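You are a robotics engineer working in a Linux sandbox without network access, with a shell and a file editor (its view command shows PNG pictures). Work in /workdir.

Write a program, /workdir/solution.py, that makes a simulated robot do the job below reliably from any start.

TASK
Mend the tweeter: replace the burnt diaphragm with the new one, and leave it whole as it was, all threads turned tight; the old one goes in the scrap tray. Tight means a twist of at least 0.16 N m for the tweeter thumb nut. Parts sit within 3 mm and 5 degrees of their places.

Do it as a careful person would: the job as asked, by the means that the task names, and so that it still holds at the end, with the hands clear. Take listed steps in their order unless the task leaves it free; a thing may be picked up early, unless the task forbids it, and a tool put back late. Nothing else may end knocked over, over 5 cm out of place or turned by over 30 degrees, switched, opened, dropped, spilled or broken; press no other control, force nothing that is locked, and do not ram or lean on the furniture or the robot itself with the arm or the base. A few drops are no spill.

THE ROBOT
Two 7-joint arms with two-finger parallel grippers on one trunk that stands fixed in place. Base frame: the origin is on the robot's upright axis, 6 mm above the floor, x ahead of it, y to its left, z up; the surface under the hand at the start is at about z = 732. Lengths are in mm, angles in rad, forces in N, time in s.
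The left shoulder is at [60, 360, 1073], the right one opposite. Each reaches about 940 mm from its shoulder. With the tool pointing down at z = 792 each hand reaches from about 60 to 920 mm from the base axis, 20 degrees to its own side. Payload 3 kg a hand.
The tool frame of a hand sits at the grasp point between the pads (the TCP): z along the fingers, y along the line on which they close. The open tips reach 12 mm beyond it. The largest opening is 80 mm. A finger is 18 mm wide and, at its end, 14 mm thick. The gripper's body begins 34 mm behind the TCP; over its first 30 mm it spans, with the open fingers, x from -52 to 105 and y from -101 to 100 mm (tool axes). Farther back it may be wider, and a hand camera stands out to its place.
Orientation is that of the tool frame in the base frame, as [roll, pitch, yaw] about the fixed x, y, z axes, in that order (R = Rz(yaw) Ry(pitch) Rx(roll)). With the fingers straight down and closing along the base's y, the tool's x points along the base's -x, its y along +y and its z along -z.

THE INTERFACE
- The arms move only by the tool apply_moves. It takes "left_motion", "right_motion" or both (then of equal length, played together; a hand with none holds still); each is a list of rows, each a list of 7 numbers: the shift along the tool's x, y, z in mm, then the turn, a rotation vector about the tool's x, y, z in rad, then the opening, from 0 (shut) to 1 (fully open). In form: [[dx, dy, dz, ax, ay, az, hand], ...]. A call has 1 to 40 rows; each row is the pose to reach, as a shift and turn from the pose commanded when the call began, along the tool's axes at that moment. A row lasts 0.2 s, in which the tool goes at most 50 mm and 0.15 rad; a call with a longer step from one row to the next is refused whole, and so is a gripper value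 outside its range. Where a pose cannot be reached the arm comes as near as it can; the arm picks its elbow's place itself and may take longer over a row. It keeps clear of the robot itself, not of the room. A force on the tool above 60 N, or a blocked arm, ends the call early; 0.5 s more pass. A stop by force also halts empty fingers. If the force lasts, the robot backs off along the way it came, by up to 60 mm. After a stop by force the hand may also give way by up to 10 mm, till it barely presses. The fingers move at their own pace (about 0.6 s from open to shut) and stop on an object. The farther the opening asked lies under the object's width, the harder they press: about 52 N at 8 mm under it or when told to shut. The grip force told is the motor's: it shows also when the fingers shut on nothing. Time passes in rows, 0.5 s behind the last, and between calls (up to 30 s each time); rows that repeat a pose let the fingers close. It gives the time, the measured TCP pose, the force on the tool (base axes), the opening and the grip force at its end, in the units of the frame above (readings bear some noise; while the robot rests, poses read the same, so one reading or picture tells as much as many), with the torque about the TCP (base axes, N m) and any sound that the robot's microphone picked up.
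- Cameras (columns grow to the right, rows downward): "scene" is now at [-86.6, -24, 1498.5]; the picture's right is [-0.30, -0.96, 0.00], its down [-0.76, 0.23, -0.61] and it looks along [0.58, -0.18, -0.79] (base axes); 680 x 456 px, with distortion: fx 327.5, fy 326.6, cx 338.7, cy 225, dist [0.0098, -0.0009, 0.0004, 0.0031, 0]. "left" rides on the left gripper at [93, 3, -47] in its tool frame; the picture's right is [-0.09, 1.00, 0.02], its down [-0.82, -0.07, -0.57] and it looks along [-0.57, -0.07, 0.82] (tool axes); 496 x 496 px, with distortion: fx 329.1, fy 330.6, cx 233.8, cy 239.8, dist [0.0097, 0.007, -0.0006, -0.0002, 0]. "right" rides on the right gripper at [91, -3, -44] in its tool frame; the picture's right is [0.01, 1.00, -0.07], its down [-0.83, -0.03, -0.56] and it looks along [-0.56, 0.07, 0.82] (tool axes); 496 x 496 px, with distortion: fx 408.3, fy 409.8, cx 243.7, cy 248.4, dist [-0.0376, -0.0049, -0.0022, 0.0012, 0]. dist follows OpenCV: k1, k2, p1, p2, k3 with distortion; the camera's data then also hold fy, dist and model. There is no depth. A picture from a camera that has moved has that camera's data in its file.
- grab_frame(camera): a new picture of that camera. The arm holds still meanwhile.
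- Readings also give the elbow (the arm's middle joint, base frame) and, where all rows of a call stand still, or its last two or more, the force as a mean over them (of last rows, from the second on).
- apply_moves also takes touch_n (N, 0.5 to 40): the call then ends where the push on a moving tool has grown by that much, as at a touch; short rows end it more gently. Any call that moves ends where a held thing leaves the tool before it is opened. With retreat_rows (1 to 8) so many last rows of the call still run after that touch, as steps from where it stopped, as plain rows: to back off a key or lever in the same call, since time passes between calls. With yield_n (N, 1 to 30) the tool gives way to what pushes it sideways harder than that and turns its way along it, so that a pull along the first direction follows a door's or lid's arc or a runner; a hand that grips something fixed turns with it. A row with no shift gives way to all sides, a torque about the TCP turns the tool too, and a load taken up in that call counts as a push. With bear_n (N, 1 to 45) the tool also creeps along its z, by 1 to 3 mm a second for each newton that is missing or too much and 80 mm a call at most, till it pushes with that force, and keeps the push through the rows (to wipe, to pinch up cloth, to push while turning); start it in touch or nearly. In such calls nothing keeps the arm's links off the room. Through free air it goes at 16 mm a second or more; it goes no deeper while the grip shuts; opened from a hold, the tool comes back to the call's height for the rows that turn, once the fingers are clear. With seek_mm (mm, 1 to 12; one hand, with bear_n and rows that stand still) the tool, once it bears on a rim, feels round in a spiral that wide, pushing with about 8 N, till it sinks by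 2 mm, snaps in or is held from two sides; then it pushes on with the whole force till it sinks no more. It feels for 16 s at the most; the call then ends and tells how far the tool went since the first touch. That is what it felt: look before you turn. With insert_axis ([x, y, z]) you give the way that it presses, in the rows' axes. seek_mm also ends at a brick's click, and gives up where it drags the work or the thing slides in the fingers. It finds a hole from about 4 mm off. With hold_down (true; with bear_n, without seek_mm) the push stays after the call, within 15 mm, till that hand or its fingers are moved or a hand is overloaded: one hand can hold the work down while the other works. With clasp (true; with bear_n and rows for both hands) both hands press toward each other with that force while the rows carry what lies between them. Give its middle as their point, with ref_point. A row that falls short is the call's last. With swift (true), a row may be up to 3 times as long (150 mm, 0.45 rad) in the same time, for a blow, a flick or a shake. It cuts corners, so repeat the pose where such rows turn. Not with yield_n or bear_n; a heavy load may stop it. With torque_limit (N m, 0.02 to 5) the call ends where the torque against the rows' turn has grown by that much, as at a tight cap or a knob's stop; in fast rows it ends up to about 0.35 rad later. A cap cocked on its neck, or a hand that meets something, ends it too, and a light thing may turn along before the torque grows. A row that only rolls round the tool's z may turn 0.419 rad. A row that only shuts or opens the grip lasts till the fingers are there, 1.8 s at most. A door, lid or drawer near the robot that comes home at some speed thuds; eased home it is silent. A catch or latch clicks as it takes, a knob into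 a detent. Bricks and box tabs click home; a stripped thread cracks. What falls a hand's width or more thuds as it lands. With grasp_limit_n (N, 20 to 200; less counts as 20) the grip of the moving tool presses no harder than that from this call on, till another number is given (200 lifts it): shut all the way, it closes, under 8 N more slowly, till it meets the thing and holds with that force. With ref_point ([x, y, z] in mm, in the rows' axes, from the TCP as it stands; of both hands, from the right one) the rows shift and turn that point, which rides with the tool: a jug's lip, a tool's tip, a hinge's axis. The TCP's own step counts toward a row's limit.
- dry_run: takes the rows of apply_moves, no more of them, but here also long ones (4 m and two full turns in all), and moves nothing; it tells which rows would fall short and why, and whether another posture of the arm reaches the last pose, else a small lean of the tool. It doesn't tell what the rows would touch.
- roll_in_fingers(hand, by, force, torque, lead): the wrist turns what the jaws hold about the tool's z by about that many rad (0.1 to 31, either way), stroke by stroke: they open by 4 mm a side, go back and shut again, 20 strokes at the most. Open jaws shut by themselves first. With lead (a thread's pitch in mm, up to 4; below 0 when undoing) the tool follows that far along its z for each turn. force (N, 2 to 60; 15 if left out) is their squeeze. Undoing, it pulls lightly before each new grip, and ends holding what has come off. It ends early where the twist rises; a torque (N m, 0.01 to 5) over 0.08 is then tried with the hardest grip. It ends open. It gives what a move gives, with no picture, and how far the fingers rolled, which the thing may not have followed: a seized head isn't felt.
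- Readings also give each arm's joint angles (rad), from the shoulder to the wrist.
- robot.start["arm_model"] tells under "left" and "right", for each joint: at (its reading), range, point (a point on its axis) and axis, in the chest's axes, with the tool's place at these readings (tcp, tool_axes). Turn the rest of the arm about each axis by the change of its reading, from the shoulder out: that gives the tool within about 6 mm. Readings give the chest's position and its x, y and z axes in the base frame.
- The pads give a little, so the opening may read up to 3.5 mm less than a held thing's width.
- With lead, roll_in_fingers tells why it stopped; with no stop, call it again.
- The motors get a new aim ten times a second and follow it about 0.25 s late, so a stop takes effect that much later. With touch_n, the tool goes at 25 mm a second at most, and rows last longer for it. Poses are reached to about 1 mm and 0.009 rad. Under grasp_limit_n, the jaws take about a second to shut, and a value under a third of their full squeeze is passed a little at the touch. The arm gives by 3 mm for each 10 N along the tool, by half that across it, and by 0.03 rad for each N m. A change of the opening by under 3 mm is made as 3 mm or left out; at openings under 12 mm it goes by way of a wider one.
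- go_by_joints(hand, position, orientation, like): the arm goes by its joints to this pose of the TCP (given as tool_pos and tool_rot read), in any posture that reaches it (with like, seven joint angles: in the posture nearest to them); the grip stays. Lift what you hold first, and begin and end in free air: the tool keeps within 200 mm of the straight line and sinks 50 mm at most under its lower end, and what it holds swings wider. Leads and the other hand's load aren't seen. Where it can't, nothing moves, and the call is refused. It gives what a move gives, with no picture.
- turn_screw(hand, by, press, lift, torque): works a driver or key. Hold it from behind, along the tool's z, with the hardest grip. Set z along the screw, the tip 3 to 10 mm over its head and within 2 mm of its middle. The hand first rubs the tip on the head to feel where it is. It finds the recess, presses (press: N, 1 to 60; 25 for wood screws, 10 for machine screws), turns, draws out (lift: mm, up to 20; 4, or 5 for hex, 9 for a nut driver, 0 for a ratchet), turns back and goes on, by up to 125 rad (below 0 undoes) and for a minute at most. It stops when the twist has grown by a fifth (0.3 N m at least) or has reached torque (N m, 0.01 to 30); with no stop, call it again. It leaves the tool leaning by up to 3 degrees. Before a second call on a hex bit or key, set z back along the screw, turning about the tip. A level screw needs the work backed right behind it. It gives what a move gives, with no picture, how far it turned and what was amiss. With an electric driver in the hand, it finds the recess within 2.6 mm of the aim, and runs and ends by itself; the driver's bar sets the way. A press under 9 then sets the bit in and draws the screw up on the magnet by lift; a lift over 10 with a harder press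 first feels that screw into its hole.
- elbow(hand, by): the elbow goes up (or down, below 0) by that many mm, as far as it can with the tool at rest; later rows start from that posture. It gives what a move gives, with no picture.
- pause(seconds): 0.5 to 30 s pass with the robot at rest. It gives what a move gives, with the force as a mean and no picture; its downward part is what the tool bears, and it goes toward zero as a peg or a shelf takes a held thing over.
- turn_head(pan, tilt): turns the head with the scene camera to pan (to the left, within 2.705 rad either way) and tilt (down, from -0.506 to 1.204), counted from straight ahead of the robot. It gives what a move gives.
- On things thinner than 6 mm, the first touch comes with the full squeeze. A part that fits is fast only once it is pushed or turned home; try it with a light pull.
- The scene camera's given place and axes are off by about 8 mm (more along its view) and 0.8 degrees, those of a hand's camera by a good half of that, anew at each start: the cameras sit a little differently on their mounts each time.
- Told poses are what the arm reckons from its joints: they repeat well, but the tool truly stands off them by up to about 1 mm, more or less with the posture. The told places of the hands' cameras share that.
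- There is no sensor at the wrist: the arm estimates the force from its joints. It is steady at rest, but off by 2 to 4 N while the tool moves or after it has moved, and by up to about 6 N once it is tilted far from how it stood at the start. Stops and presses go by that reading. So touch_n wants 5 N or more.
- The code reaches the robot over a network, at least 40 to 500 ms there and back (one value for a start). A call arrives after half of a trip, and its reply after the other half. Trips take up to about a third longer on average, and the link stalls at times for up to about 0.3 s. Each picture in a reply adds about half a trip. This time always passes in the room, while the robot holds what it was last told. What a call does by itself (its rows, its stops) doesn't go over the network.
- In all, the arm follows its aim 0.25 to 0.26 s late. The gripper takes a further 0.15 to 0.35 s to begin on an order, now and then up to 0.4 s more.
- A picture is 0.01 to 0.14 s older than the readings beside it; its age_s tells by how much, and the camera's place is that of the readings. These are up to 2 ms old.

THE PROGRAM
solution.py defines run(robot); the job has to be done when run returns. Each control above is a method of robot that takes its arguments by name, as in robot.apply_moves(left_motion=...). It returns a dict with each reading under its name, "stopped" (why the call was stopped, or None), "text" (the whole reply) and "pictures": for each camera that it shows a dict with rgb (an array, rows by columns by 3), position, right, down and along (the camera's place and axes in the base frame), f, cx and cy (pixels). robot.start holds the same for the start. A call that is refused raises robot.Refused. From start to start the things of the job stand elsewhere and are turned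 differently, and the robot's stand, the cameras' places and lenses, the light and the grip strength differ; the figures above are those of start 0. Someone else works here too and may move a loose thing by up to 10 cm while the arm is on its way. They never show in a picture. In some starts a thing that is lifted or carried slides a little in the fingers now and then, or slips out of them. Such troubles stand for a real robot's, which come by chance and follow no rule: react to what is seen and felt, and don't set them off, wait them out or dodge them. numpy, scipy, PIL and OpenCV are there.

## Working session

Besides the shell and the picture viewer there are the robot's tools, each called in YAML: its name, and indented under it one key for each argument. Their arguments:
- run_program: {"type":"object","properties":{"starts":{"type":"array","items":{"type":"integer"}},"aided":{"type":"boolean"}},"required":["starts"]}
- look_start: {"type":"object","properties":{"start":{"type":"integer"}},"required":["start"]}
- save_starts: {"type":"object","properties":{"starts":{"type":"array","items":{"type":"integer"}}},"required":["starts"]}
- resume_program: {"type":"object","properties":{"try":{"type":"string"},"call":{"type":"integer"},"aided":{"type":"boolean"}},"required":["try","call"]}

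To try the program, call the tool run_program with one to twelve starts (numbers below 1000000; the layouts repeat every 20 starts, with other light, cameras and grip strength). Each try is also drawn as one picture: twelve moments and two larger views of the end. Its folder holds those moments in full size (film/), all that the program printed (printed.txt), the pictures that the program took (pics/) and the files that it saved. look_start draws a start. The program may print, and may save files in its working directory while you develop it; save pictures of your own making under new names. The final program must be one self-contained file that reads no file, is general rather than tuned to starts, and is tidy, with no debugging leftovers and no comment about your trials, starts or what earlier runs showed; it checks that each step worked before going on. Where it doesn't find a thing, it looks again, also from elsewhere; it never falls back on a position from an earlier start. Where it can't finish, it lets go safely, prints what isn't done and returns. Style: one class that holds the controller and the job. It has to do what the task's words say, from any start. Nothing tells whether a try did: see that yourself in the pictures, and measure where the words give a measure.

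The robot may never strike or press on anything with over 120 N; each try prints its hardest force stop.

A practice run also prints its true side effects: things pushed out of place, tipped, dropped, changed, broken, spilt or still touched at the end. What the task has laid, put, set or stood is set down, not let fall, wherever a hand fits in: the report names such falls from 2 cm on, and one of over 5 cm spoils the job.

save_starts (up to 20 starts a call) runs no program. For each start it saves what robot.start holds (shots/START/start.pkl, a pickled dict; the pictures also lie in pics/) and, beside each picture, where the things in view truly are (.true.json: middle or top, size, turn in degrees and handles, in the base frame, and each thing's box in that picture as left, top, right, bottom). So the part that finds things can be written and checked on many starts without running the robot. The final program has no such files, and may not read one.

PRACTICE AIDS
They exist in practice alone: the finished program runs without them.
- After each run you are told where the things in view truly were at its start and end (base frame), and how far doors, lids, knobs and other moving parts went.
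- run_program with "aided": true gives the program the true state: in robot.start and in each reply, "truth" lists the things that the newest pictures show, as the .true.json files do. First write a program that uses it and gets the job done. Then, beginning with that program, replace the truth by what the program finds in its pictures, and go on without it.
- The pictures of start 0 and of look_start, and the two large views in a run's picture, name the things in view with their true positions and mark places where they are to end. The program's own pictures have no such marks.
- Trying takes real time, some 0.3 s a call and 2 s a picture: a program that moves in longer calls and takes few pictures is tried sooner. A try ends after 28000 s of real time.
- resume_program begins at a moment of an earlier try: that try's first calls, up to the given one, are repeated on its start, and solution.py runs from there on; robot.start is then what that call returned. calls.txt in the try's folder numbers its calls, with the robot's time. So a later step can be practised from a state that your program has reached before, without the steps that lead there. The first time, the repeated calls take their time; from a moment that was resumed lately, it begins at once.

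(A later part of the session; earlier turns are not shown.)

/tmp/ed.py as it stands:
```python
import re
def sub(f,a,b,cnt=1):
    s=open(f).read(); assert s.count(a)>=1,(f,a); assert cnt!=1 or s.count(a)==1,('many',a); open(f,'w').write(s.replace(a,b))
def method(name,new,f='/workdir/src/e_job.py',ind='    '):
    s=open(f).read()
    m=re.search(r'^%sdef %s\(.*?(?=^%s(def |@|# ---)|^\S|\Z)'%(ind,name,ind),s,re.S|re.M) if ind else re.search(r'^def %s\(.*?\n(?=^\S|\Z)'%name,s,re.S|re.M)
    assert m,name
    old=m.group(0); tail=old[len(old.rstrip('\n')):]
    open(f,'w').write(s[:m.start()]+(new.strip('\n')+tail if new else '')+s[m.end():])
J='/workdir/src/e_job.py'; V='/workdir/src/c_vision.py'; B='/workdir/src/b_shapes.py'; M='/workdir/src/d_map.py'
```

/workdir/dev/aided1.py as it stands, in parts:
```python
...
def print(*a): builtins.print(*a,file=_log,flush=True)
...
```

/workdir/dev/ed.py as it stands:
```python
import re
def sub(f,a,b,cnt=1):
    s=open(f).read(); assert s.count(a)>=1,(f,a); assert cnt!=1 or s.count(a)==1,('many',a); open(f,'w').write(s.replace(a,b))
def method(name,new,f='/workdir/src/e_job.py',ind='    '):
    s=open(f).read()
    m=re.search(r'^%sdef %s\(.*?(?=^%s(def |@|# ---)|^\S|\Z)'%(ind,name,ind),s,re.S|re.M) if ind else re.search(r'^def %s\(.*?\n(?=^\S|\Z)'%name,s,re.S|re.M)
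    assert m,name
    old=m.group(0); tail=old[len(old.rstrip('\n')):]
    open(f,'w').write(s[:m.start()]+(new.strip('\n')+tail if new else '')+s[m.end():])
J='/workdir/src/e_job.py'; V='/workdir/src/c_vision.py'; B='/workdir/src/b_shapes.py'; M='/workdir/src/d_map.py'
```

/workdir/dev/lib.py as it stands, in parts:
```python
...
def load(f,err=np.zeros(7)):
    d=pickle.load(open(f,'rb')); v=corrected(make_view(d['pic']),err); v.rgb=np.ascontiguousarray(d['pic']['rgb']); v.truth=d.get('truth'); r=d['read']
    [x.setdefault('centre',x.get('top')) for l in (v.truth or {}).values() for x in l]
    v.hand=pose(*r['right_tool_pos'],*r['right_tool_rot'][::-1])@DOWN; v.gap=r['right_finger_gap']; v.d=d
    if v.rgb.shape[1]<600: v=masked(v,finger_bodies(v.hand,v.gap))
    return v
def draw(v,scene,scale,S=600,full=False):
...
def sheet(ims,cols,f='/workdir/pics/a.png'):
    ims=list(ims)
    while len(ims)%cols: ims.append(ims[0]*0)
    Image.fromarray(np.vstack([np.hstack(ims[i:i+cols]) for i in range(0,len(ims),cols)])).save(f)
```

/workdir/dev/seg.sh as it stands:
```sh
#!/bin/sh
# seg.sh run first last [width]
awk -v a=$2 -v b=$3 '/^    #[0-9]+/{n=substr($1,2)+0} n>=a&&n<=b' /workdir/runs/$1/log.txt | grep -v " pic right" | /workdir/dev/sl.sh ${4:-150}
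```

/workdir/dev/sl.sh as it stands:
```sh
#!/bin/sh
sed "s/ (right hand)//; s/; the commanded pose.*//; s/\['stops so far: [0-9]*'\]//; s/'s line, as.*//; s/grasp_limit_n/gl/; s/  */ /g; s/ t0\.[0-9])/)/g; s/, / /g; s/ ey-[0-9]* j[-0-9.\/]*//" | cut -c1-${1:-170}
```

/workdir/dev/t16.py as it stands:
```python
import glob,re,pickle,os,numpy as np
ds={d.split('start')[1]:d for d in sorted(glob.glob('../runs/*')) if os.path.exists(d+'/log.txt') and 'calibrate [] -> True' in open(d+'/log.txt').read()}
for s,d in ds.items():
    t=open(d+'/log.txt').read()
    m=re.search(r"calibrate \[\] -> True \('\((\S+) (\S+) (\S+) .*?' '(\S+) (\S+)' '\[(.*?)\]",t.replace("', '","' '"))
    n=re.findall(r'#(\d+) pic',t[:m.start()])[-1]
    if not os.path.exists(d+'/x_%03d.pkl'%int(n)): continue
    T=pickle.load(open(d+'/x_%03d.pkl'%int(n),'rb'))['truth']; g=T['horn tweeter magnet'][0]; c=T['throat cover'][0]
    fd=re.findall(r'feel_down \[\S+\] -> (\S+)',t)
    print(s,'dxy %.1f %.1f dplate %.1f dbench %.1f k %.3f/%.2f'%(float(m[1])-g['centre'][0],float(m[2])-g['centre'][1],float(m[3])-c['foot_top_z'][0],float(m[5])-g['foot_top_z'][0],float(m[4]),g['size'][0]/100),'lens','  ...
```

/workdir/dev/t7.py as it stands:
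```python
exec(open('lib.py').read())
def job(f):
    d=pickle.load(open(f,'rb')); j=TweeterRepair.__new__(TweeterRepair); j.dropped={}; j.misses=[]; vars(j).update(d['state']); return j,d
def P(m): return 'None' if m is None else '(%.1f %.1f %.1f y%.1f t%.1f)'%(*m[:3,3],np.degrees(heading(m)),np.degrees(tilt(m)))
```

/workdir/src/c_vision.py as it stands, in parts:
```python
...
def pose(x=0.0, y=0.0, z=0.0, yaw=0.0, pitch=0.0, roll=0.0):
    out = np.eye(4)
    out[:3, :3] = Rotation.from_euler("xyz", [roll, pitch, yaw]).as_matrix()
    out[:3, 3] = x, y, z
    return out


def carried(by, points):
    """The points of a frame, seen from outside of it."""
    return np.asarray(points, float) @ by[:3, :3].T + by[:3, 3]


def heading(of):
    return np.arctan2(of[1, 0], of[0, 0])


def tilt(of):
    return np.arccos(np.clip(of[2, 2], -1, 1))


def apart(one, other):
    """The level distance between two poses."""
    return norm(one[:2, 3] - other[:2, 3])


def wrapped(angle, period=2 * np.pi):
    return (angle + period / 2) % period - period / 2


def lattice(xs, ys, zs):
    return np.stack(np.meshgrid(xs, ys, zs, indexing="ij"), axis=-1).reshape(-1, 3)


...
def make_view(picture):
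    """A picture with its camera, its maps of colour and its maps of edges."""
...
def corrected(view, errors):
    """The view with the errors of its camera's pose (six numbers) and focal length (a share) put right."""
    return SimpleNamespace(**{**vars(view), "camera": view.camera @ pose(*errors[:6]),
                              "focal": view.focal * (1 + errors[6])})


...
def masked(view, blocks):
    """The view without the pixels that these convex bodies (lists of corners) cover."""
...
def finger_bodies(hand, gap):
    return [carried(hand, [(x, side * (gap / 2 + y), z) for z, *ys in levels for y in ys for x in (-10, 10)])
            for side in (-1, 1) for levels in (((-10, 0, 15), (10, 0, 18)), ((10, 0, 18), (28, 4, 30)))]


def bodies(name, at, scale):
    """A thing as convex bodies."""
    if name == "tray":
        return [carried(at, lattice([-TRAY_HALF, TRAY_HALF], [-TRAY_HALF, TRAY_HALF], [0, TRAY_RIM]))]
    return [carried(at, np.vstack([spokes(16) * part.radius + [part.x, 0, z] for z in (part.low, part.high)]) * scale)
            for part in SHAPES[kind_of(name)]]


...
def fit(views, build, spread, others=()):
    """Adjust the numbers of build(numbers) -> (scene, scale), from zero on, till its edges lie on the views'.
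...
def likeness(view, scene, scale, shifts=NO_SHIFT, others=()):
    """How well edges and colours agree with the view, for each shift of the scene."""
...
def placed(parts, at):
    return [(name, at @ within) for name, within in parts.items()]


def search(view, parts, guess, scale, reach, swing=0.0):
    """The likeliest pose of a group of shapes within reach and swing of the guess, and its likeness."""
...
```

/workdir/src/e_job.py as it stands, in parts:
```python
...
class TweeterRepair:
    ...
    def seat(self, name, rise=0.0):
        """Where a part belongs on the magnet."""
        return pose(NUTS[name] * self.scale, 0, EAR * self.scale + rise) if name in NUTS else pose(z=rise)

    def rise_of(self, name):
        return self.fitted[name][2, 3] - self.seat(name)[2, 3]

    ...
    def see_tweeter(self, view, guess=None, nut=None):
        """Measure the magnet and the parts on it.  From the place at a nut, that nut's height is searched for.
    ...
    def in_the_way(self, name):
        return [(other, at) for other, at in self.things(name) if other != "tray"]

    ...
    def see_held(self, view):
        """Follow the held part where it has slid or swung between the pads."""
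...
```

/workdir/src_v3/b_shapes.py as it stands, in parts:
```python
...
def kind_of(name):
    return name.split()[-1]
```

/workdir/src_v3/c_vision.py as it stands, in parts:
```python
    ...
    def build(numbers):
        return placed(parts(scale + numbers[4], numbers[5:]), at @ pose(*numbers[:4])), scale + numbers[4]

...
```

```bash
cd /workdir/dev && sed -i 's/^    n=re.findall(r.#(.d+) pic.,t\[:m.start/    if not m: continue\n&/' t16.py && python t16.py
```

```text
60 dxy 0.1 0.0 dplate 0.1 dbench -0.1 k 1.119/1.13 lens -4.3 1.6 -5.5 -3.4 -3.4 -4.5 -0.6 | feel -0.6 -1.7 -0.5
61 dxy 0.1 0.1 dplate 0.0 dbench 0.9 k 1.023/1.03 lens -2.5 3.5 -5.5 -1.2 2.8 -6.5 -0.5 | feel -1.3 -1.7 -0.9
63 dxy 0.0 0.1 dplate -1.0 dbench 0.1 k 1.015/1.02 lens 0.8 -4.7 -2.1 6.6 -2.4 8.3 -0.0 | feel -0.5 -2.2 -1.4
64 dxy -0.1 -0.5 dplate -0.7 dbench 0.2 k 1.177/1.19 lens 1.5 3.5 0.7 -0.4 -1.6 0.9 -0.1 | feel -1.4 -1.3 -0.7
65 dxy 0.4 0.3 dplate 0.4 dbench 1.0 k 1.030/1.04 lens -0.6 -0.9 1.0 -1.6 -3.3 2.3 0.5 | feel 0.2 -0.1 -0.8
66 dxy -0.2 -0.2 dplate -0.4 dbench 0.6 k 1.173/1.19 lens -3.5 -1.6 -1.1 -8.6 2.1 -4.0 0.4 | feel -0.4 -0.8
68 dxy -0.1 -0.4 dplate -0.1 dbench 0.8 k 1.115/1.12 lens 0.6 -2.2 5.8 3.4 -3.1 -2.5 0.1 | feel -0.3 1.0 -0.3
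62 dxy -0.7 0.3 dplate 2.3 dbench 2.5 k 1.167/1.18 lens -0.6 -3.0 -2.6 -2.5 0.4 -4.6 0.2 | feel -0.5 0.6 0.1
67 dxy 0.2 0.7 dplate 0.5 dbench 1.4 k 1.022/1.03 lens -5.6 -2.1 -2.1 0.9 -2.8 6.8 -0.2 | feel -0.1 -0.2 -0.4
69 dxy 0.6 -0.4 dplate 0.1 dbench 1.2 k 1.107/1.11 lens -0.4 1.1 2.8 2.3 -1.0 1.2 0.3 | feel 0.0 -0.0 0.2
70 dxy 0.0 0.6 dplate 0.5 dbench 1.3 k 1.148/1.15 lens -1.1 2.7 -1.4 2.2 2.5 -5.4 0.3 | feel 0.1 -1.5 -0.2
71 dxy -0.4 -0.4 dplate 0.5 dbench 0.5 k 1.110/1.12 lens 1.7 -1.6 -7.9 3.4 2.1 -4.3 -0.4 | feel 0.4 -2.9 0.3
72 dxy -0.3 0.5 dplate 0.0 dbench 1.3 k 1.072/1.08 lens 7.9 2.0 2.8 -5.5 0.2 -2.4 0.4 | feel -1.4 -1.4 -1.2
73 dxy 0.2 -0.3 dplate 0.9 dbench 1.6 k 1.028/1.04 lens -1.9 0.5 -0.1 -19.1 -4.6 -1.5 0.4 | feel -0.8 -0.0 -1.3
74 dxy 0.1 -0.3 dplate 0.4 dbench 0.9 k 1.125/1.13 lens -1.2 0.1 -2.2 3.0 3.6 2.7 -0.2 | feel -0.9 -0.7 -1.5
76 dxy -0.5 0.5 dplate 0.8 dbench 1.1 k 1.132/1.14 lens -1.8 -3.2 -2.4 -3.8 2.4 2.9 -0.1 | feel 0.1 -1.1 -0.4
77 dxy -0.1 1.1 dplate 1.0 dbench 1.1 k 1.015/1.02 lens -0.4 -0.2 -1.1 -6.1 1.3 -3.8 -0.1 | feel -0.4 -0.1 -0.1
75 dxy -0.1 -0.5 dplate -0.6 dbench 0.2 k 1.149/1.16 lens 1.6 1.9 -0.3 -2.3 -0.3 2.1 -0.0 | feel -1.0 -0.8 -0.7
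78 dxy -0.5 -0.3 dplate 0.3 dbench 1.3 k 1.050/1.06 lens -0.8 2.5 1.8 0.4 -1.3 -0.0 0.3 | feel -0.4 -0.4 -0.9
79 dxy -0.6 -0.6 dplate 0.2 dbench 1.3 k 1.078/1.09 lens 4.0 2.9 -0.8 2.8 -3.1 0.9 0.0 | feel -0.2 -1.2 -1.4
81 dxy 0.0 0.6 dplate 0.7 dbench 1.6 k 1.024/1.03 lens -6.4 0.6 -7.9 -7.9 -1.3 -5.3 -0.5 | feel -1.1 -0.3 -0.8
85 dxy 0.4 0.4 dplate 0.0 dbench 0.3 k 1.039/1.04 lens 3.7 1.5 -8.9 10.2 -1.8 -5.0 0.1 | feel 1.4 -0.8 1.6
87 dxy -0.4 0.0 dplate -0.4 dbench 0.4 k 1.025/1.03 lens -2.5 3.2 -4.6 5.3 5.8 -2.9 -0.1 | feel -0.4 -0.6 -0.1
88 dxy -0.5 0.8 dplate 0.1 dbench 1.0 k 1.114/1.12 lens 0.2 -0.9 -5.3 8.9 1.4 1.2 -0.2 | feel 0.1 -0.4 -0.8
90 dxy 0.3 0.1 dplate 2.6 dbench 3.0 k 1.159/1.15 lens -2.4 3.9 -9.2 -9.9 2.8 2.2 -1.1 | feel 1.4 0.0 0.3
93 dxy 0.0 0.7 dplate 0.5 dbench 1.0 k 1.032/1.04 lens 0.3 3.8 -5.4 0.7 1.4 -3.1 -0.5 | feel 0.1 -0.2 -0.9
95 dxy -0.4 0.4 dplate 0.0 dbench 0.7 k 1.153/1.16 lens -1.4 -1.5 1.4 -1.4 -3.4 -2.2 -0.0 | feel -0.7 2.5 0.5
96 dxy 0.5 -1.1 dplate 0.9 dbench 1.2 k 1.131/1.14 lens -3.6 2.4 9.7 -0.1 -3.0 -1.9 0.9 | feel 0.9 0.1 -0.6
99 dxy -0.8 -0.6 dplate -0.4 dbench 0.6 k 1.080/1.09 lens -0.9 -0.6 10.3 -3.3 3.1 -8.6 0.8 | feel -2.2 -0.6 -0.1
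100 dxy 0.3 -0.3 dplate 1.5 dbench 1.3 k 1.118/1.13 lens -3.7 1.0 2.3 -7.8 3.6 -2.6 0.2 | feel -1.1 -0.5 -1.5
101 dxy 0.6 -0.2 dplate 0.8 dbench 1.8 k 1.017/1.03 lens -1.2 0.4 -4.0 -0.6 -3.0 1.7 -0.2 | feel -0.9 -1.3 -1.8
104 dxy 0.9 0.0 dplate 0.0 dbench 0.8 k 1.181/1.19 lens 7.1 -0.3 4.2 6.7 1.8 4.5 0.0 | feel -0.7 -2.3 -1.4
105 dxy 0.1 1.0 dplate 0.3 dbench 0.9 k 1.030/1.04 lens 0.1 -0.3 2.1 -4.2 6.1 2.3 0.2 | feel -1.0 -1.2 -1.3
111 dxy -0.2 -0.1 dplate 1.7 dbench 1.7 k 1.111/1.12 lens -0.6 1.6 -3.0 3.2 10.1 2.5 -0.0 | feel 0.6 -1.3 0.8
113 dxy -0.3 0.1 dplate 1.2 dbench 1.7 k 1.034/1.04 lens 2.2 1.5 13.8 -2.5 7.8 -6.4 1.0 | feel 0.5 -7.9 0.1
115 dxy -0.4 -0.1 dplate -0.8 dbench -0.1 k 1.150/1.16 lens 1.4 2.0 -4.0 0.8 6.5 8.8 -0.7 | feel -0.1 -1.7 -0.5
117 dxy -1.2 2.2 dplate 0.9 dbench 0.8 k 1.023/1.02 lens -0.4 0.8 1.9 -4.0 6.2 -1.6 0.1 | feel 0.4 1.4 1.0
84 dxy 0.3 0.1 dplate 0.3 dbench 1.2 k 1.179/1.19 lens -1.4 2.0 10.7 -7.0 4.0 2.2 0.5 | feel -0.0 -0.4 -0.2
```

```bash
cd /workdir/dev && cat > t17.py <<'E'
exec(open('t7.py').read())
from multiprocessing import Pool
import copy
def new(self, view, margin=0.15, xs=0.7):
    held = self.held
    parts, pads = {held.name: pose(roll=-np.pi / 2) @ held.pose}, self.hand @ pose(roll=np.pi / 2)
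    drops = np.arange(-15, 4, 0.5)[:, None] * [0, 0, 1]
    sunk = pose(*drops[likeness(view, placed(parts, pads), held.scale, drops).argmax()]) @ pads
    for reach, swing in ((12, 0.5), (4.5, 0.12)):
        pads, _ = search(view, parts, pads, held.scale, reach, swing)
    res=[]
    for at,sp in ((sunk,[xs, 2, 0.5, 0.03]),(pads,[2, 2, 0.5, 0.05])):
        numbers, shares = fit([view], lambda n: (placed(parts, at @ pose(*n)), held.scale), sp+[0.03 * (held.name == "cover"), 0])
        res.append((shares[0],inv(self.hand) @ at @ pose(*numbers) @ parts[held.name],likeness(view,placed(parts, at @ pose(*numbers)), held.scale)[0]))
    return res
def one(e):
    f,n,tr,tt,be,bt,mid=e
    j,d=job(f); v=load(f,j.lens); before=j.held.pose
    r=new(j,v); j.see_held(v)
    return e,j.hand,before,j.held.pose,r
H=[e for e in pickle.load(open('held.pkl','rb')) if '023_start99' not in e[0]]
cv2.setNumThreads(1)
with Pool(2) as p: R=p.map(one,H)
pickle.dump(R,open('held2.pkl','wb'))
E
time OMP_NUM_THREADS=1 OPENBLAS_NUM_THREADS=1 python t17.py
cat > t18.py <<'E'
exec(open('t7.py').read())
R=pickle.load(open('held2.pkl','rb'))
rows=[]
for (f,n,tr,tt,be,bt,mid),hand,before,old,r in R:
    def err(p):
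        t=np.degrees(tilt(hand@p)); return [*(tr-carried(p,[0,0,mid])),min(abs(t-tt),abs(180-t-tt))]
    rows.append([err(before),err(old),err(r[0][1]),err(r[1][1])])
A=np.array(rows); runs=np.array([e[0][0].split('/')[2] for e in R])
for u in set(runs): A[runs==u,:,:3]-=np.median(A[runs==u,0,:3],axis=0)
for i,k in enumerate(['before','old','sunk','free']): print(k,'x',np.percentile(abs(A[:,i,0]),[50,90,99,100]),'z',np.percentile(abs(A[:,i,2]),[50,90,99,100]),'t',np.percentile(A[:,i,3],[50,90,99,100]))
for a,e in zip(A,R):
    if (abs(a[:,0])>2.5).any() or (abs(a[:,2])>3.5).any() or (a[:,3]>4).any():
        r=e[4]; print(e[0][0][8:-4].replace('_start',' ').replace('/x_',' '),e[0][1][:5],*['(%.0f %.0f %.0f)'%(x[0],x[2],x[3]) for x in a],'sh %.2f %.2f lk %.2f %.2f'%(r[0][0],r[1][0],r[0][2],r[1][2]))
E
python t18.py
```

```text
before x [0.34 1.15 2.4  9.51] z [ 0.38  1.05  4.08 10.46] t [ 0.33  0.8   2.81 19.07]
old x [ 0.42  1.28  3.5  13.86] z [ 0.39  1.06  4.88 10.99] t [ 0.35  0.84  7.8  27.32]
sunk x [0.38 1.05 2.34 9.93] z [0.33 0.89 1.98 8.99] t [ 0.43  0.85  2.4  18.86]
free x [ 0.43  1.25  3.93 13.86] z [ 0.36  1.05  5.61 11.  ] t [ 0.46  0.93  7.83 26.82]
013 63 190 new d (-3 3 3) (-3 3 3) (-3 3 3) (-3 3 2) sh 0.85 0.85 lk 0.69 0.68
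013 63 336 secon (-0 -0 0) (-3 2 1) (-0 -0 1) (-3 2 0) sh 0.98 0.80 lk 0.65 0.65
013 63 338 secon (-3 2 1) (-0 -0 0) (-3 2 0) (-0 -0 0) sh 0.84 0.96 lk 0.68 0.67
014 71 137 secon (-1 0 1) (-3 3 0) (-2 2 0) (-3 3 0) sh 0.91 0.94 lk 0.81 0.83
019 65 176 secon (1 -0 4) (1 -0 0) (1 -0 1) (1 -0 0) sh 0.93 0.98 lk 0.84 0.84
019 65 288 secon (-0 1 2) (-1 6 19) (-0 0 2) (-1 6 19) sh 0.91 0.76 lk 0.66 0.79
019 65 292 secon (-0 5 19) (-0 5 19) (0 5 19) (-0 6 20) sh 0.92 0.90 lk 0.82 0.86
019 78 221 old d (-0 -4 1) (-0 -3 0) (-0 -3 0) (-0 -3 0) sh 1.00 1.00 lk 0.95 0.95
023 95 177 secon (-0 0 0) (5 4 27) (-0 1 0) (5 4 27) sh 0.89 0.69 lk 0.66 0.75
023 96 249 old d (-1 -4 2) (-1 0 0) (-1 0 0) (-1 0 0) sh 0.97 0.96 lk 0.99 0.99
025 100 150 cover (-0 -10 0) (-0 1 1) (-0 1 1) (-0 1 1) sh 0.81 0.81 lk 0.86 0.86
025 100 466 secon (0 1 1) (-2 5 5) (0 1 1) (-2 5 5) sh 0.84 0.80 lk 0.70 0.79
025 104 119 secon (-3 1 2) (-2 1 0) (-2 1 1) (-2 1 0) sh 0.94 0.94 lk 0.78 0.78
025 113 129 secon (-0 0 0) (-14 11 8) (0 -1 0) (-14 11 8) sh 0.87 0.56 lk 0.64 0.57
025 115 077 first (-0 -1 0) (-0 -1 0) (-0 0 0) (-10 10 6) sh 0.97 0.54 lk 0.76 0.69
025 117 220 cover (2 -1 0) (2 -1 0) (3 -1 0) (3 -1 0) sh 0.89 0.88 lk 0.68 0.68
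025 117 223 cover (3 -1 0) (3 -1 0) (3 -0 0) (3 -1 0) sh 0.87 0.87 lk 0.69 0.69
025 117 623 secon (-1 0 1) (-2 2 4) (-1 1 2) (-2 2 4) sh 0.79 0.83 lk 0.73 0.74
025 99 070 first (1 -1 0) (-4 3 4) (1 -1 0) (-4 3 4) sh 0.95 0.70 lk 0.61 0.69
025 99 123 secon (0 -10 1) (-0 1 0) (0 1 1) (-0 1 0) sh 0.95 0.94 lk 0.92 0.92
025 99 272 first (1 -5 0) (-9 8 9) (1 -0 0) (-8 8 8) sh 0.92 0.58 lk 0.75 0.71
025 99 274 first (-9 7 9) (-9 8 9) (-9 8 9) (-10 8 9) sh 0.59 0.56 lk 0.73 0.73
025 99 277 first (-10 9 9) (-10 9 9) (-10 9 8) (-10 9 8) sh 0.61 0.58 lk 0.68 0.68
real	0m37.759s
user	1m11.885s
sys	0m2.408s
```

```bash
cd /workdir/dev && python - <<'E'
exec(open('ed.py').read())
method('see_held','''
    def see_held(self, view):
        """Follow the held part where it has slid down between the pads or, less likely, has shifted and swung."""
        def refined(at, spread, doubt):
            numbers, shares = fit([view], lambda n: (placed(parts, at @ pose(*n)), held.scale),
                                  [*spread, 0.03 * (held.name == "cover"), 0])
            return shares[0] - doubt, inv(self.hand) @ at @ pose(*numbers) @ parts[held.name]

        held, pads = self.held, self.hand @ pose(roll=np.pi / 2)
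        parts, drops = {held.name: pose(roll=-np.pi / 2) @ held.pose}, lattice([0], [0], np.arange(-15, 4, 0.5))
        sunk = pose(*drops[likeness(view, placed(parts, pads), held.scale, drops).argmax()]) @ pads
        for reach, swing in ((12, 0.5), (4.5, 0.12)):
            pads, _ = search(view, parts, pads, held.scale, reach, swing)
        share, now = max(refined(sunk, [0.7, 2, 0.5, 0.03], 0), refined(pads, [2, 2, 0.5, 0.05], 0.1),
                         key=lambda trial: trial[0])
        change = inv(held.pose) @ now
        if share > 0.55 and (norm(change[:3, 3]) > 0.8 or tilt(change) > 0.03 or abs(heading(change)) > 0.015):
            held.pose = now
''')
E
for s in 111 117; do grep -B9 -A3 "seek_mm" ../runs/025_start$s/log.txt | grep -v "pic right\|> tw" | ./sl.sh 135; done
```

```text
 TRUE cov[572 -89 818 y-108 t0]
 > see_held [] -> None {name:cover gap:35.500 scale:1.105 pose:(0.0 -0.5 -37.9 y89.5)}
 #260 t487 5 {'touch_n': 8} (571.5 -89.6 846.7 y-17.7) F [1.1 0.8 0.2] Mz 0.13 g 35.5 35.4 
 TRUE cov[572 -89 806 y-108 t0]
 #261 t494 40 {'touch_n': 8} (571.6 -89.4 824.3 y-17.7) F [1.1 2.0 1.0] Mz -0.12 g 35.5 34.8 stopped in row 35 TOUCH's li ["stopped in 
 TRUE cov[572 -89 783 y-108 t0]
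 > feel_down [6] -> 1.710 
 #262 t511 3 {'bear_n': 8 'seek_mm': 3.5} (569.3 -91.0 823.8 y-17.4) F [0.7 1.5 8.2] Mz 0.03 g 35.5 35.0 ['the right tool went since th
 TRUE mag[569 -91 747 y-107 t0] cov[569 -91 783 y-108 t0] new[569 -91 783 y-135 t0]
 #263 t513 2 (569.3 -91.1 823.8 y-17.4) F [1.8 1.9 1.4] Mz 0.08 g 44.5 0.0 
 #264 t515 5 (568.2 -91.9 904.9 y-17.4) F [1.4 1.6 0.6] Mz 0.13 g 44.5 0.1 
 TRUE new[731 -108 784 y117 t0]
 > see_held [] -> None {name:new diaphragm gap:48.600 scale:1.022 pose:(0.3 -0.4 -15.4 y-59.8)}
 #197 t378 4 {'touch_n': 8} (731.0 -106.8 791.1 y106.7) F [-0.9 -0.4 -0.5] Mz -0.05 g 48.6 19.6 
 TRUE new[731 -108 773 y117 t0]
 #198 t382 19 {'touch_n': 8} (731.1 -106.8 786.0 y106.7) F [-1.3 -0.7 -0.4] Mz -0.05 g 48.6 20.6 stopped in row 16 TOUCH's li ["stopped
 TRUE mag[732 -108 735 y-74 t0] new[732 -108 768 y117 t0]
 > feel_down [6] -> 1.717 
 #199 t399 3 {'bear_n': 8 'seek_mm': 3.5} (732.7 -106.4 785.6 y107.2) F [-2.2 3.0 6.3] Mz -0.18 g 48.6 20.6 ['the right tool went since
 TRUE mag[733 -107 735 y-82 t0] new[733 -108 768 y118 t0]
 #200 t400 2 (732.5 -106.5 785.5 y107.2) F [-1.6 0.0 -0.8] Mz -0.2 g 57.6 0.1 
 #201 t402 5 (732.4 -108.8 871.6 y107.1) F [1.2 0.0 0.0] Mz -0.1 g 57.6 0.1 
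--
 TRUE cov[733 -106 800 y-83 t0]
 > see_held [] -> None {name:cover gap:32.400 scale:1.010 pose:(0.5 -0.1 -33.9 y-90.0)}
 #224 t428 5 {'touch_n': 8} (731.4 -105.0 825.7 y7.8) F [-0.7 0.5 -0.7] Mz -0.09 g 32.4 33.6 
 TRUE cov[734 -106 789 y-82 t0]
 #225 t435 40 {'touch_n': 8} (731.0 -105.3 805.3 y7.8) F [-0.3 -0.2 3.6] Mz -0.06 g 32.4 34.4 stopped in row 34 TOUCH's li ["stopped in
 TRUE cov[733 -106 768 y-82 t0]
 > feel_down [6] -> 2.494 
 #226 t452 3 {'bear_n': 8 'seek_mm': 3.5} (732.5 -105.3 805.6 y8.0) F [-2.7 4.9 5.3] Mz -0.1 g 32.4 34.2 ['the right tool went since th
 TRUE mag[734 -106 735 y-82 t0] cov[734 -106 768 y-82 t0] new[734 -106 768 y118 t0]
 #227 t455 2 (732.3 -105.3 805.5 y8.0) F [-1.3 1.2 -0.2] Mz -0.09 g 41.4 0.1 
 #228 t456 5 (732.7 -107.4 890.7 y7.5) F [-0.8 0.5 -0.7] Mz -0.03 g 41.4 0.1 
```

```bash
cd /workdir/dev && ./seg.sh 025_start113 288 312 140;  ./seg.sh 025_start113 207 216 140
```

```text
 #288 t607 2 (552.6 -28.0 804.3 y26.0) F [1.4 1.1 -0.4] Mz 0.03 g 28.8 0.1 
 #289 t618 30 {'gl': 20} (552.2 -28.6 804.0 y25.9) F [1.5 0.2 0.0] Mz 0.02 g 19.7 16.5 
 TRUE nut[553 -29 773 y129 t0] [499 -192 732 y-93 t0]
 > tw (539.2 -69.0 767.2 y71.8) 0.97 cov(-0.0 -0.5 0.0)0.62 fir(0.0 0.0 1.9)0.90
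 > watch_nut [first nut] -> -0.002 RISE 1.89
 #291 t620 2 (552.1 -28.6 804.0 y26.2) F [1.3 0.7 -0.3] Mz 0.05 g 28.8 0.2 
 #292 t624 10 {'gl': 20} (552.8 -28.7 803.7 y25.4) F [1.5 0.4 -0.4] Mz 0.01 g 19.7 16.9 
 TRUE mag[539 -69 732 y-109 t0] new[539 -69 766 y-25 t0] nut[553 -29 772 y38 t0] [499 -192 732 y-93 t0]
 TRUE nut[553 -29 772 y39 t0] [499 -192 732 y-93 t0]
 > tw (539.1 -69.3 767.2 y71.7) 0.97 cov(0.0 -0.5 0.0)0.59 fir(0.0 0.0 1.5)0.86
 > watch_nut [first nut] -> -0.001 RISE 1.51
 #294 t627 2 (551.9 -28.5 803.7 y26.0) F [2.7 0.8 0.2] Mz 0.03 g 28.8 0.0 
 #295 t629 6 {'gl': 200} (552.9 -29.2 803.8 y117.5) F [0.2 0.3 0.6] Mz -0.03 g 19.2 66.1 
 #296 t630 2 (552.9 -29.2 803.8 y117.4) F [-4.6 -3.0 13.8] Mz -0.06 g 19.2 66.3 
 #297 t632 2 (553.8 -28.6 803.5 y117.4) F [-8.0 -4.8 28.3] Mz -0.08 g 19.2 65.8 
 TRUE mag[540 -68 732 y-109 t0] cov[540 -68 766 y-109 t0] new[539 -68 766 y-25 t0] nut[554 -28 772 y39 t0] [499 -192 732 y-93 t0]
 #298 t633 5 (553.7 -28.4 802.8 y102.2) F [-5.4 -6.7 28.9] Mz 0.05 g 19.2 66.1 
 TRUE cov[540 -68 766 y-110 t0] new[539 -68 766 y-26 t0] nut[554 -28 772 y26 t0] [499 -192 732 y-93 t0]
 > tw (539.4 -68.6 767.2 y70.1) 1.00 cov(0.2 -0.6 0.0)0.90 fir(0.0 -0.0 1.1)0.97
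 > watch_nut [first nut] -> -0.028 RISE 1.51
 #300 t636 5 (553.7 -28.3 802.4 y86.9) F [-5.6 -5.0 27.5] Mz 0.06 g 19.2 65.8 
 TRUE mag[540 -68 732 y-110 t0] nut[554 -28 772 y11 t0] [499 -192 732 y-93 t0]
 > tw (539.5 -68.3 767.2 y71.3) 0.96 cov(0.3 -0.4 0.0)0.69 fir(-0.0 -0.0 1.0)0.15
 > watch_nut [first nut] -> 0.022 RISE 1.51
 #302 t638 5 (554.1 -27.6 802.4 y71.6) F [-6.3 -6.9 27.3] Mz -0.01 g 19.2 66.3 
 TRUE mag[540 -67 732 y-110 t0] cov[540 -67 766 y-110 t0] new[539 -67 766 y-26 t0] nut[554 -27 772 y-4 t0] [499 -192 732 y-93 t0]
 > tw NONE
!! SETBACK the fingers lost the first nut
 #304 t641 2 (553.9 -27.6 802.4 y71.6) F [0.7 0.1 -0.2] Mz 0.0 g 28.3 0.0 
 #305 t643 5 (552.7 -28.5 878.9 y71.6) F [1.1 1.6 -1.1] Mz -0.03 g 28.3 0.1 
== screw_on [first nut] real 782
== reach [first nut 8 0.800] real 782
 #306 t644 1 (552.7 -28.4 892.1 y71.6) F [-0.4 1.6 -1.0] Mz -0.17 g 28.3 0.0 
 #307 t646 5 (553.1 -28.2 892.2 y109.8) F [1.2 1.3 -0.1] Mz 0.08 g 28.3 0.0 
 #308 t647 1 (553.3 -28.6 892.7 y117.4) F [0.8 1.1 -0.7] Mz -0.03 g 28.3 0.1 
 > tw (539.4 -68.0 767.2 y70.1) 0.93 cov(0.1 -0.2 0.0)0.88 fir(0.0 -0.0 1.7)0.96
 #310 t648 1 (554.6 -27.7 892.6 y115.8) F [0.6 1.3 -0.8] Mz 0.16 g 28.3 0.1 
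 #311 t649 3 (553.3 -28.0 838.4 y115.9) F [0.2 -0.4 0.1] Mz 0.09 g 28.3 0.0 
 > tw (539.7 -67.5 767.2 y70.1) 0.97 cov(0.2 -0.3 0.0)0.68 fir(0.0 -0.0 1.6)0.92
 #207 t445 1 (539.0 -66.7 854.0 y72.2) F [-0.4 0.7 -0.8] Mz -0.14 g 49.7 19.4 
 TRUE new[539 -67 835 y-23 t0]
 TRUE new[539 -66 835 y-23 t0]
 > see_held [] -> None {name:new diaphragm gap:49.700 scale:1.036 pose:(-0.1 0.0 -16.5 y90.4)}
 > tw (539.1 -65.9 767.2 y72.7) 0.84
 #209 t447 1 (538.8 -65.0 853.8 y73.3) F [0.8 1.1 -0.2] Mz 0.04 g 49.7 20.0 
 TRUE new[539 -65 835 y-22 t0]
 #210 t448 3 (539.8 -66.1 802.2 y72.3) F [0.0 0.1 -0.2] Mz 0.12 g 49.7 19.6 
 TRUE new[540 -66 784 y-23 t0]
 TRUE new[540 -66 783 y-23 t0]
 > see_held [] -> None {name:new diaphragm gap:49.700 scale:1.036 pose:(-0.1 0.0 -16.5 y90.4)}
 > tw NONE
!! SETBACK the magnet is no longer where it was
 #212 t450 3 (539.0 -66.3 854.0 y72.3) F [1.9 -0.2 -0.5] Mz -0.01 g 49.7 19.5 
 TRUE new[539 -66 835 y-23 t0]
== put_on [new diaphragm] real 569
== take [new diaphragm] real 569
 #213 t452 1 (539.6 -66.2 854.4 y72.8) F [0.8 -0.1 0.1] Mz 0.03 g 49.7 20.0 
 TRUE new[540 -66 835 y-23 t1]
 > see_held [] -> None {name:new diaphragm gap:49.700 scale:1.036 pose:(-0.1 0.0 -16.5 y90.4)}
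 > tw (539.0 -66.2 767.2 y72.7) 0.85
 #215 t453 1 (538.9 -66.0 853.7 y72.8) F [-0.2 0.1 0.3] Mz 0.09 g 49.7 19.7 
 TRUE new[539 -66 835 y-23 t0]
 #216 t454 3 (539.5 -66.1 803.0 y72.8) F [0.9 0.5 0.0] Mz 0.01 g 49.7 19.8 
 TRUE new[539 -66 784 y-23 t1]
```

```bash
cd /workdir/dev && cat > t19.py <<'E'
exec(open('t7.py').read())
_fit=fit; last={}
def fit(views,build,*a,**k):
    n,s=_fit(views,build,*a,**k); last['s']=s; last['scene']=build(n); return n,s
ims=[]
for a in sys.argv[2:]:
    n,nut=(a.split(':')+[None])[:2]; nut=nut and nut+' nut'
    f='../runs/%s/x_%03d.pkl'%(sys.argv[1],int(n))
    j,d=job(f); v=load(f,j.lens)
    if j.held: v=masked(v, bodies(j.held.name, j.hand @ j.held.pose, 1.03 * j.scale))
    r=j.see_tweeter(v,nut=nut)
    print(n,P(j.magnet),P(last['scene'][0][0][1]),last['s'],likeness(v,placed(j.fitted,j.magnet),j.scale),likeness(v,*last['scene']))
    ims.append(draw(v,*last['scene'],S=496,full=True))
sheet(ims,3)
E
python t19.py 025_start113 211 303:first 325:first
```

```text
211 (539.1 -65.9 767.2 y72.7 t0.0) (539.3 -65.9 767.2 y72.5 t0.0) [0.54] [0.26] [0.26]
303 (539.5 -68.3 767.2 y71.3 t0.0) (540.7 -67.8 767.6 y73.4 t0.1) [0.1  0.   0.37 0.15] [0.17] [0.22]
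325 (540.4 -66.2 767.2 y69.6 t0.0) (541.0 -63.9 767.5 y69.2 t0.2) [0.35 0.   0.22 0.1 ] [0.18] [0.21]
```

View /workdir/pics/a.png

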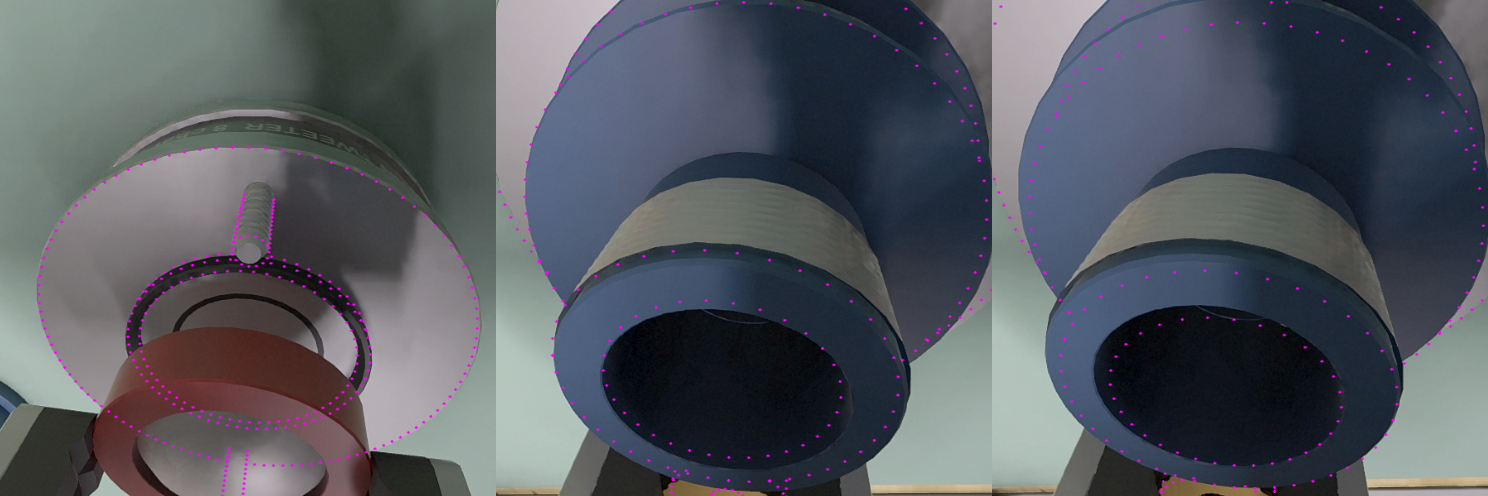

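```bash
cd /workdir/dev && cat > t20.py <<'E'
exec(open('t7.py').read())
import re
from multiprocessing import Pool
def half(p):
    q=dict(p); q['rgb']=cv2.resize(np.asarray(p['rgb'],np.float32),None,fx=.5,fy=.5,interpolation=cv2.INTER_AREA)
    q['f']=p['f']/2; q['fy']=p.get('fy',p['f'])/2; q['cx']=(p['cx']-.5)/2; q['cy']=(p['cy']-.5)/2; return q
_fit=fit; last={}
def fit(views,build,*a,**k):
    n,s=_fit(views,build,*a,**k); last['s']=s; last['scene']=build(n)[0]; return n,s
def one(e):
    f,nut,mid=e; j,d=job(f); out=[]
    if j.hand[2,3]-j.magnet[2,3]>100: return None
    for p in (d['pic'],half(d['pic'])):
        v=corrected(make_view(p),j.lens); v=masked(v,finger_bodies(j.hand,j.gap))
        if j.held: v=masked(v, bodies(j.held.name, j.hand @ j.held.pose, 1.03 * j.scale))
        j.see_tweeter(v,nut=nut); s=dict(zip(j.fitted,last['s'])); sc=dict(last['scene']); m=d['truth']['horn tweeter magnet'][0]
        r=[0,0]
        if nut:
            x=min(d['truth']['tweeter thumb nut'],key=lambda x:norm(np.array(x['centre'])-j.hand[:3,3]))
            r=[s[nut],(inv(sc['magnet'])@sc[nut])[2,3]-(x['foot_top_z'][0]-j.magnet[2,3])]
        out.append([(s['magnet']+s.get('cover',s['magnet']))/2,norm(sc['magnet'][:2,3]-m['centre'][:2]),abs(np.degrees(wrapped(heading(sc['magnet'])-np.radians(m['yaw']),np.pi))),*r])
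    return f,('mid' if mid else 'end') if nut else 'chk',out
E=[]
for d in sorted(glob.glob('../runs/025*')):
    t=open(d+'/log.txt').read()
    for m in re.finditer(r'#\d+ t\d+ (\d+) [^\n]*\n(?: +TRUE[^\n]*\n)* +#(\d+) pic right\n(?:  > see_held[^\n]*\n)?  > tw [^\n]*\n(?:  > watch_nut \[(\w+ nut))?',t):
        E.append((d+'/x_%03d.pkl'%int(m[2]),m[3],m[1]=='5'))
cv2.setNumThreads(1)
E=[e for i,e in enumerate(E) if not e[2] or i%2 or '113' in e[0]]
with Pool(2) as p: R=[r for r in p.map(one,E) if r]
pickle.dump(R,open('close.pkl','wb'))
E
cat > t21.py <<'E'
import pickle,numpy as np
np.set_printoptions(precision=2, suppress=True, linewidth=200)
R=pickle.load(open('close.pkl','rb'))
for k in ('chk','end','mid'):
    A=np.array([r[2] for r in R if r[1]==k]); runs=np.array([r[0].split('/')[2] for r in R if r[1]==k])
    for i in (0,1):
        a=A[:,i]; print(k,len(a),'half' if i else 'full','share',np.percentile(a[:,0],[0,1,5,50]),'xy',np.percentile(a[:,1],[50,99,100]),'yaw',np.percentile(a[:,2],[50,99,100]),'nutsh',np.percentile(a[:,3],[0,1,50]),'rise',np.percentile(a[:,4],[0,5,50,95,100]))
E
time OMP_NUM_THREADS=1 OPENBLAS_NUM_THREADS=1 python t20.py; python t21.py
```

```text
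chk 131 full share [0.18 0.39 0.67 0.84] xy [0.71 3.29 3.72] yaw [ 0.32  3.65 15.75] nutsh [0. 0. 0.] rise [0. 0. 0. 0. 0.]
chk 131 half share [0.36 0.44 0.84 0.91] xy [0.69 3.83 6.51] yaw [ 0.3   5.53 18.23] nutsh [0. 0. 0.] rise [0. 0. 0. 0. 0.]
end 331 full share [0.61 0.67 0.78 0.88] xy [0.63 2.41 2.89] yaw [0.31 0.99 5.2 ] nutsh [0.41 0.79 0.95] rise [-1.29 -0.81  0.48  1.75  2.42]
end 331 half share [0.73 0.84 0.88 0.94] xy [0.64 2.57 3.07] yaw [0.34 1.09 1.55] nutsh [0.75 0.89 0.98] rise [-1.21 -0.74  0.45  1.72  2.39]
mid 362 full share [0.57 0.59 0.72 0.88] xy [0.6  2.38 2.88] yaw [0.3  1.59 5.55] nutsh [0.05 0.38 0.95] rise [-3.04 -0.77  0.62  1.86  2.62]
mid 362 half share [0.66 0.78 0.84 0.94] xy [0.6  2.77 3.19] yaw [0.31 3.99 7.2 ] nutsh [0.   0.23 0.98] rise [-1.45 -0.67  0.69  1.78  4.09]
real	8m21.295s
user	16m8.531s
sys	0m12.910s
```

```bash
cd /workdir/dev && python - <<'E'
import pickle,numpy as np
np.set_printoptions(precision=2, suppress=True, linewidth=200)
for f,k,o in pickle.load(open('close.pkl','rb')):
    o=np.array(o)
    if o[:,0].min()<0.6 or o[:,2].max()>2: print(f[17:-4],k,o[0,:4],o[1,:4])
E
```

```text
100/x_199 chk [0.87 0.65 0.32 0.  ] [0.95 0.69 6.49 0.  ]
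100/x_228 chk [0.82 0.48 0.1  0.  ] [0.51 6.51 1.92 0.  ]
101/x_558 mid [0.96 0.36 0.69 0.88] [0.96 0.4  2.8  0.26]
113/x_041 mid [0.79 0.17 4.73 0.69] [0.91 0.48 0.09 1.  ]
113/x_043 mid [0.7  0.48 1.82 0.1 ] [0.66 0.33 4.15 0.2 ]
113/x_211 chk [0.54 0.32 0.46 0.  ] [0.88 0.25 0.48 0.  ]
113/x_217 chk [0.59 0.42 0.5  0.  ] [0.87 0.35 0.56 0.  ]
113/x_242 chk [0.73 0.41 1.53 0.  ] [1.   0.35 2.65 0.  ]
113/x_301 mid [0.82 0.64 1.33 0.15] [0.89 0.7  4.11 0.1 ]
113/x_303 chk [0.18 1.11 4.22 0.  ] [0.41 1.21 1.21 0.  ]
113/x_321 mid [0.88 0.41 0.15 0.92] [0.84 0.56 5.19 0.75]
113/x_323 mid [0.81 0.45 0.58 0.15] [0.79 0.45 3.92 0.05]
113/x_325 chk [0.32 3.   0.47 0.  ] [0.36 0.91 2.76 0.  ]
113/x_340 end [0.71 0.58 5.2  0.41] [0.86 0.6  0.41 0.95]
113/x_365 mid [0.79 0.15 5.55 0.61] [0.84 0.16 7.2  0.48]
115/x_228 chk [ 0.79  0.86 15.75  0.  ] [ 0.83  0.91 18.23  0.  ]
117/x_223 chk [0.75 1.63 2.31 0.  ] [0.94 1.58 3.13 0.  ]
84/x_222 chk [0.8  0.39 0.66 0.  ] [1.   0.6  3.29 0.  ]
84/x_327 mid [0.57 0.18 0.57 0.84] [0.86 0.43 0.41 0.97]
84/x_394 mid [0.58 0.44 0.22 0.96] [0.78 0.36 0.28 1.  ]
84/x_410 mid [0.58 0.55 0.24 0.94] [0.68 0.43 0.28 0.99]
84/x_426 mid [0.57 0.37 0.29 0.97] [0.78 0.27 0.32 1.  ]
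84/x_442 mid [0.59 0.74 0.38 0.93] [0.81 0.59 0.44 0.97]
99/x_042 mid [0.79 1.   2.16 0.05] [0.91 1.16 0.45 0.  ]
```

```bash
cd /workdir/dev && python - <<'E'
exec(open('ed.py').read())
method('see_tweeter','''
    def see_tweeter(self, view, guess=None, nut=None):
        """Measure the magnet and the parts on it.  A gripped nut is its pivot, and that nut's height is searched for.

        Gives the magnet's pose, the parts' poses on it and the shares of their edges that show, or None.
        """
        guess, parts = self.magnet if guess is None else guess, dict(self.fitted)
        pivot = self.seat(nut) if nut else pose()
        about = dict(placed(parts, inv(pivot)))
        if nut:
            at, _ = search(view, about, guess @ pivot, self.scale, 0, 1.0)
            at, _ = search(view, about, at, self.scale, 4.5, 0.1)
            rises = np.arange(max(self.rise_of(nut) - 4, -1), self.rise_of(nut) + 4, 0.4)
            merits = likeness(view, [(nut, at)], self.scale, lattice([0], [0], rises), self.in_the_way(nut))
            parts[nut] = self.seat(nut, rises[merits.argmax()])
        else:
            at, _ = search(view, about, guess, self.scale, 30)
            at, _ = search(view, about, at, self.scale, 1.5, min(0.3 + apart(at, self.magnet) / 10, np.pi))
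        slack = {"magnet": [0, 0, 0], "cover": [0.3, 0.3, 0], "diaphragm": [1, 1, 0], "nut": [0.1, 0.1, 1]}
        spread = np.concatenate([[1, 1, 1, 0.03, 0.005, 0.005] if nut else [2, 2, 0, 0.03, 0, 0],
                                 *(slack[kind_of(name)] for name in parts)])

        def adjusted(numbers):
            return ({name: parts[name] @ pose(*shift) for name, shift in zip(parts, numbers[6:].reshape(-1, 3))},
                    at @ pose(*numbers[:6]) @ inv(pivot))

        numbers, shares = fit([view], lambda n: (placed(*adjusted(n)), self.scale), spread)
        shares = dict(zip(parts, shares))
        if shares["magnet"] + shares.get("cover", shares["magnet"]) < 1.1:
            return None
        parts, at = adjusted(numbers)
        return SimpleNamespace(pose=pose(*at[:2, 3], guess[2, 3], heading(at)), parts=parts, shares=shares)
''')
E
python - <<'E'
s=open('/workdir/dev/t20.py').read()
s=s.replace("E=[e for i,e in enumerate(E) if not e[2] or i%2 or '113' in e[0]]","E=[e for i,e in enumerate(E) if e[1] and (i%9==0 or '113' in e[0] or 't84' in e[0] and i%2 or '101/x_558' in e[0] or 't99/x_04' in e[0])]+[('../runs/025_start113/x_%d.pkl'%n,'first nut',True) for n in (303,325)]")
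open('/workdir/dev/t20.py','w').write(s)
E
sed -i "s/('chk','end','mid')/('end','mid')/" t21.py; cat >> t21.py <<'E'
for f,k,o in R:
    o=np.array(o)
    if o[:,0].min()<0.6 or o[:,2].max()>2: print(f[17:-4],k,o[0,:4],o[1,:4])
E
time OMP_NUM_THREADS=1 OPENBLAS_NUM_THREADS=1 python t20.py; python t21.py
```

```text
end 82 full share [0.61 0.64 0.77 0.85] xy [0.5  1.69 1.86] yaw [0.29 0.93 0.94] nutsh [0.82 0.82 0.93] rise [-1.11 -0.33  0.77  2.03  2.45]
end 82 half share [0.71 0.79 0.85 0.93] xy [0.55 1.81 2.08] yaw [0.31 1.05 1.24] nutsh [0.86 0.88 0.98] rise [-1.17 -0.55  0.85  1.93  2.39]
mid 157 full share [0.23 0.44 0.62 0.86] xy [0.52 2.34 2.61] yaw [0.28 4.58 5.4 ] nutsh [0.1  0.13 0.94] rise [-1.12 -0.32  0.74  1.96  5.44]
mid 157 half share [0.52 0.64 0.79 0.93] xy [0.57 2.74 2.89] yaw [0.31 4.39 4.73] nutsh [0.   0.13 0.98] rise [-1.66 -0.36  0.84  1.87  5.37]
113/x_043 mid [0.7  0.48 4.2  0.35] [0.65 0.35 4.17 0.25]
113/x_365 mid [0.78 0.18 3.29 0.26] [0.86 0.11 0.94 0.73]
113/x_367 mid [0.75 0.72 4.71 0.67] [0.86 0.76 4.68 0.6 ]
113/x_397 mid [0.83 0.84 2.93 0.5 ] [0.8  0.6  3.75 0.5 ]
117/x_798 mid [0.87 1.4  4.48 0.57] [0.94 1.26 0.84 0.96]
84/x_327 mid [0.56 0.17 0.58 0.84] [0.86 0.4  0.4  1.  ]
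84/x_394 mid [0.58 0.45 0.23 0.96] [0.78 0.34 0.25 1.  ]
84/x_410 mid [0.58 0.51 0.24 0.96] [0.71 0.36 0.24 0.99]
84/x_426 mid [0.57 0.37 0.29 0.97] [0.76 0.26 0.36 1.  ]
84/x_442 mid [0.59 0.74 0.38 0.93] [0.84 0.55 0.44 0.97]
99/x_042 mid [0.81 1.11 5.4  0.1 ] [0.9  1.11 4.73 0.1 ]
113/x_303 mid [0.23 1.   0.99 0.15] [0.52 1.32 1.48 0.  ]
113/x_325 mid [0.29 2.38 0.1  0.1 ] [0.63 0.67 0.63 0.15]
real	2m5.660s
user	4m5.478s
sys	0m0.194s
```

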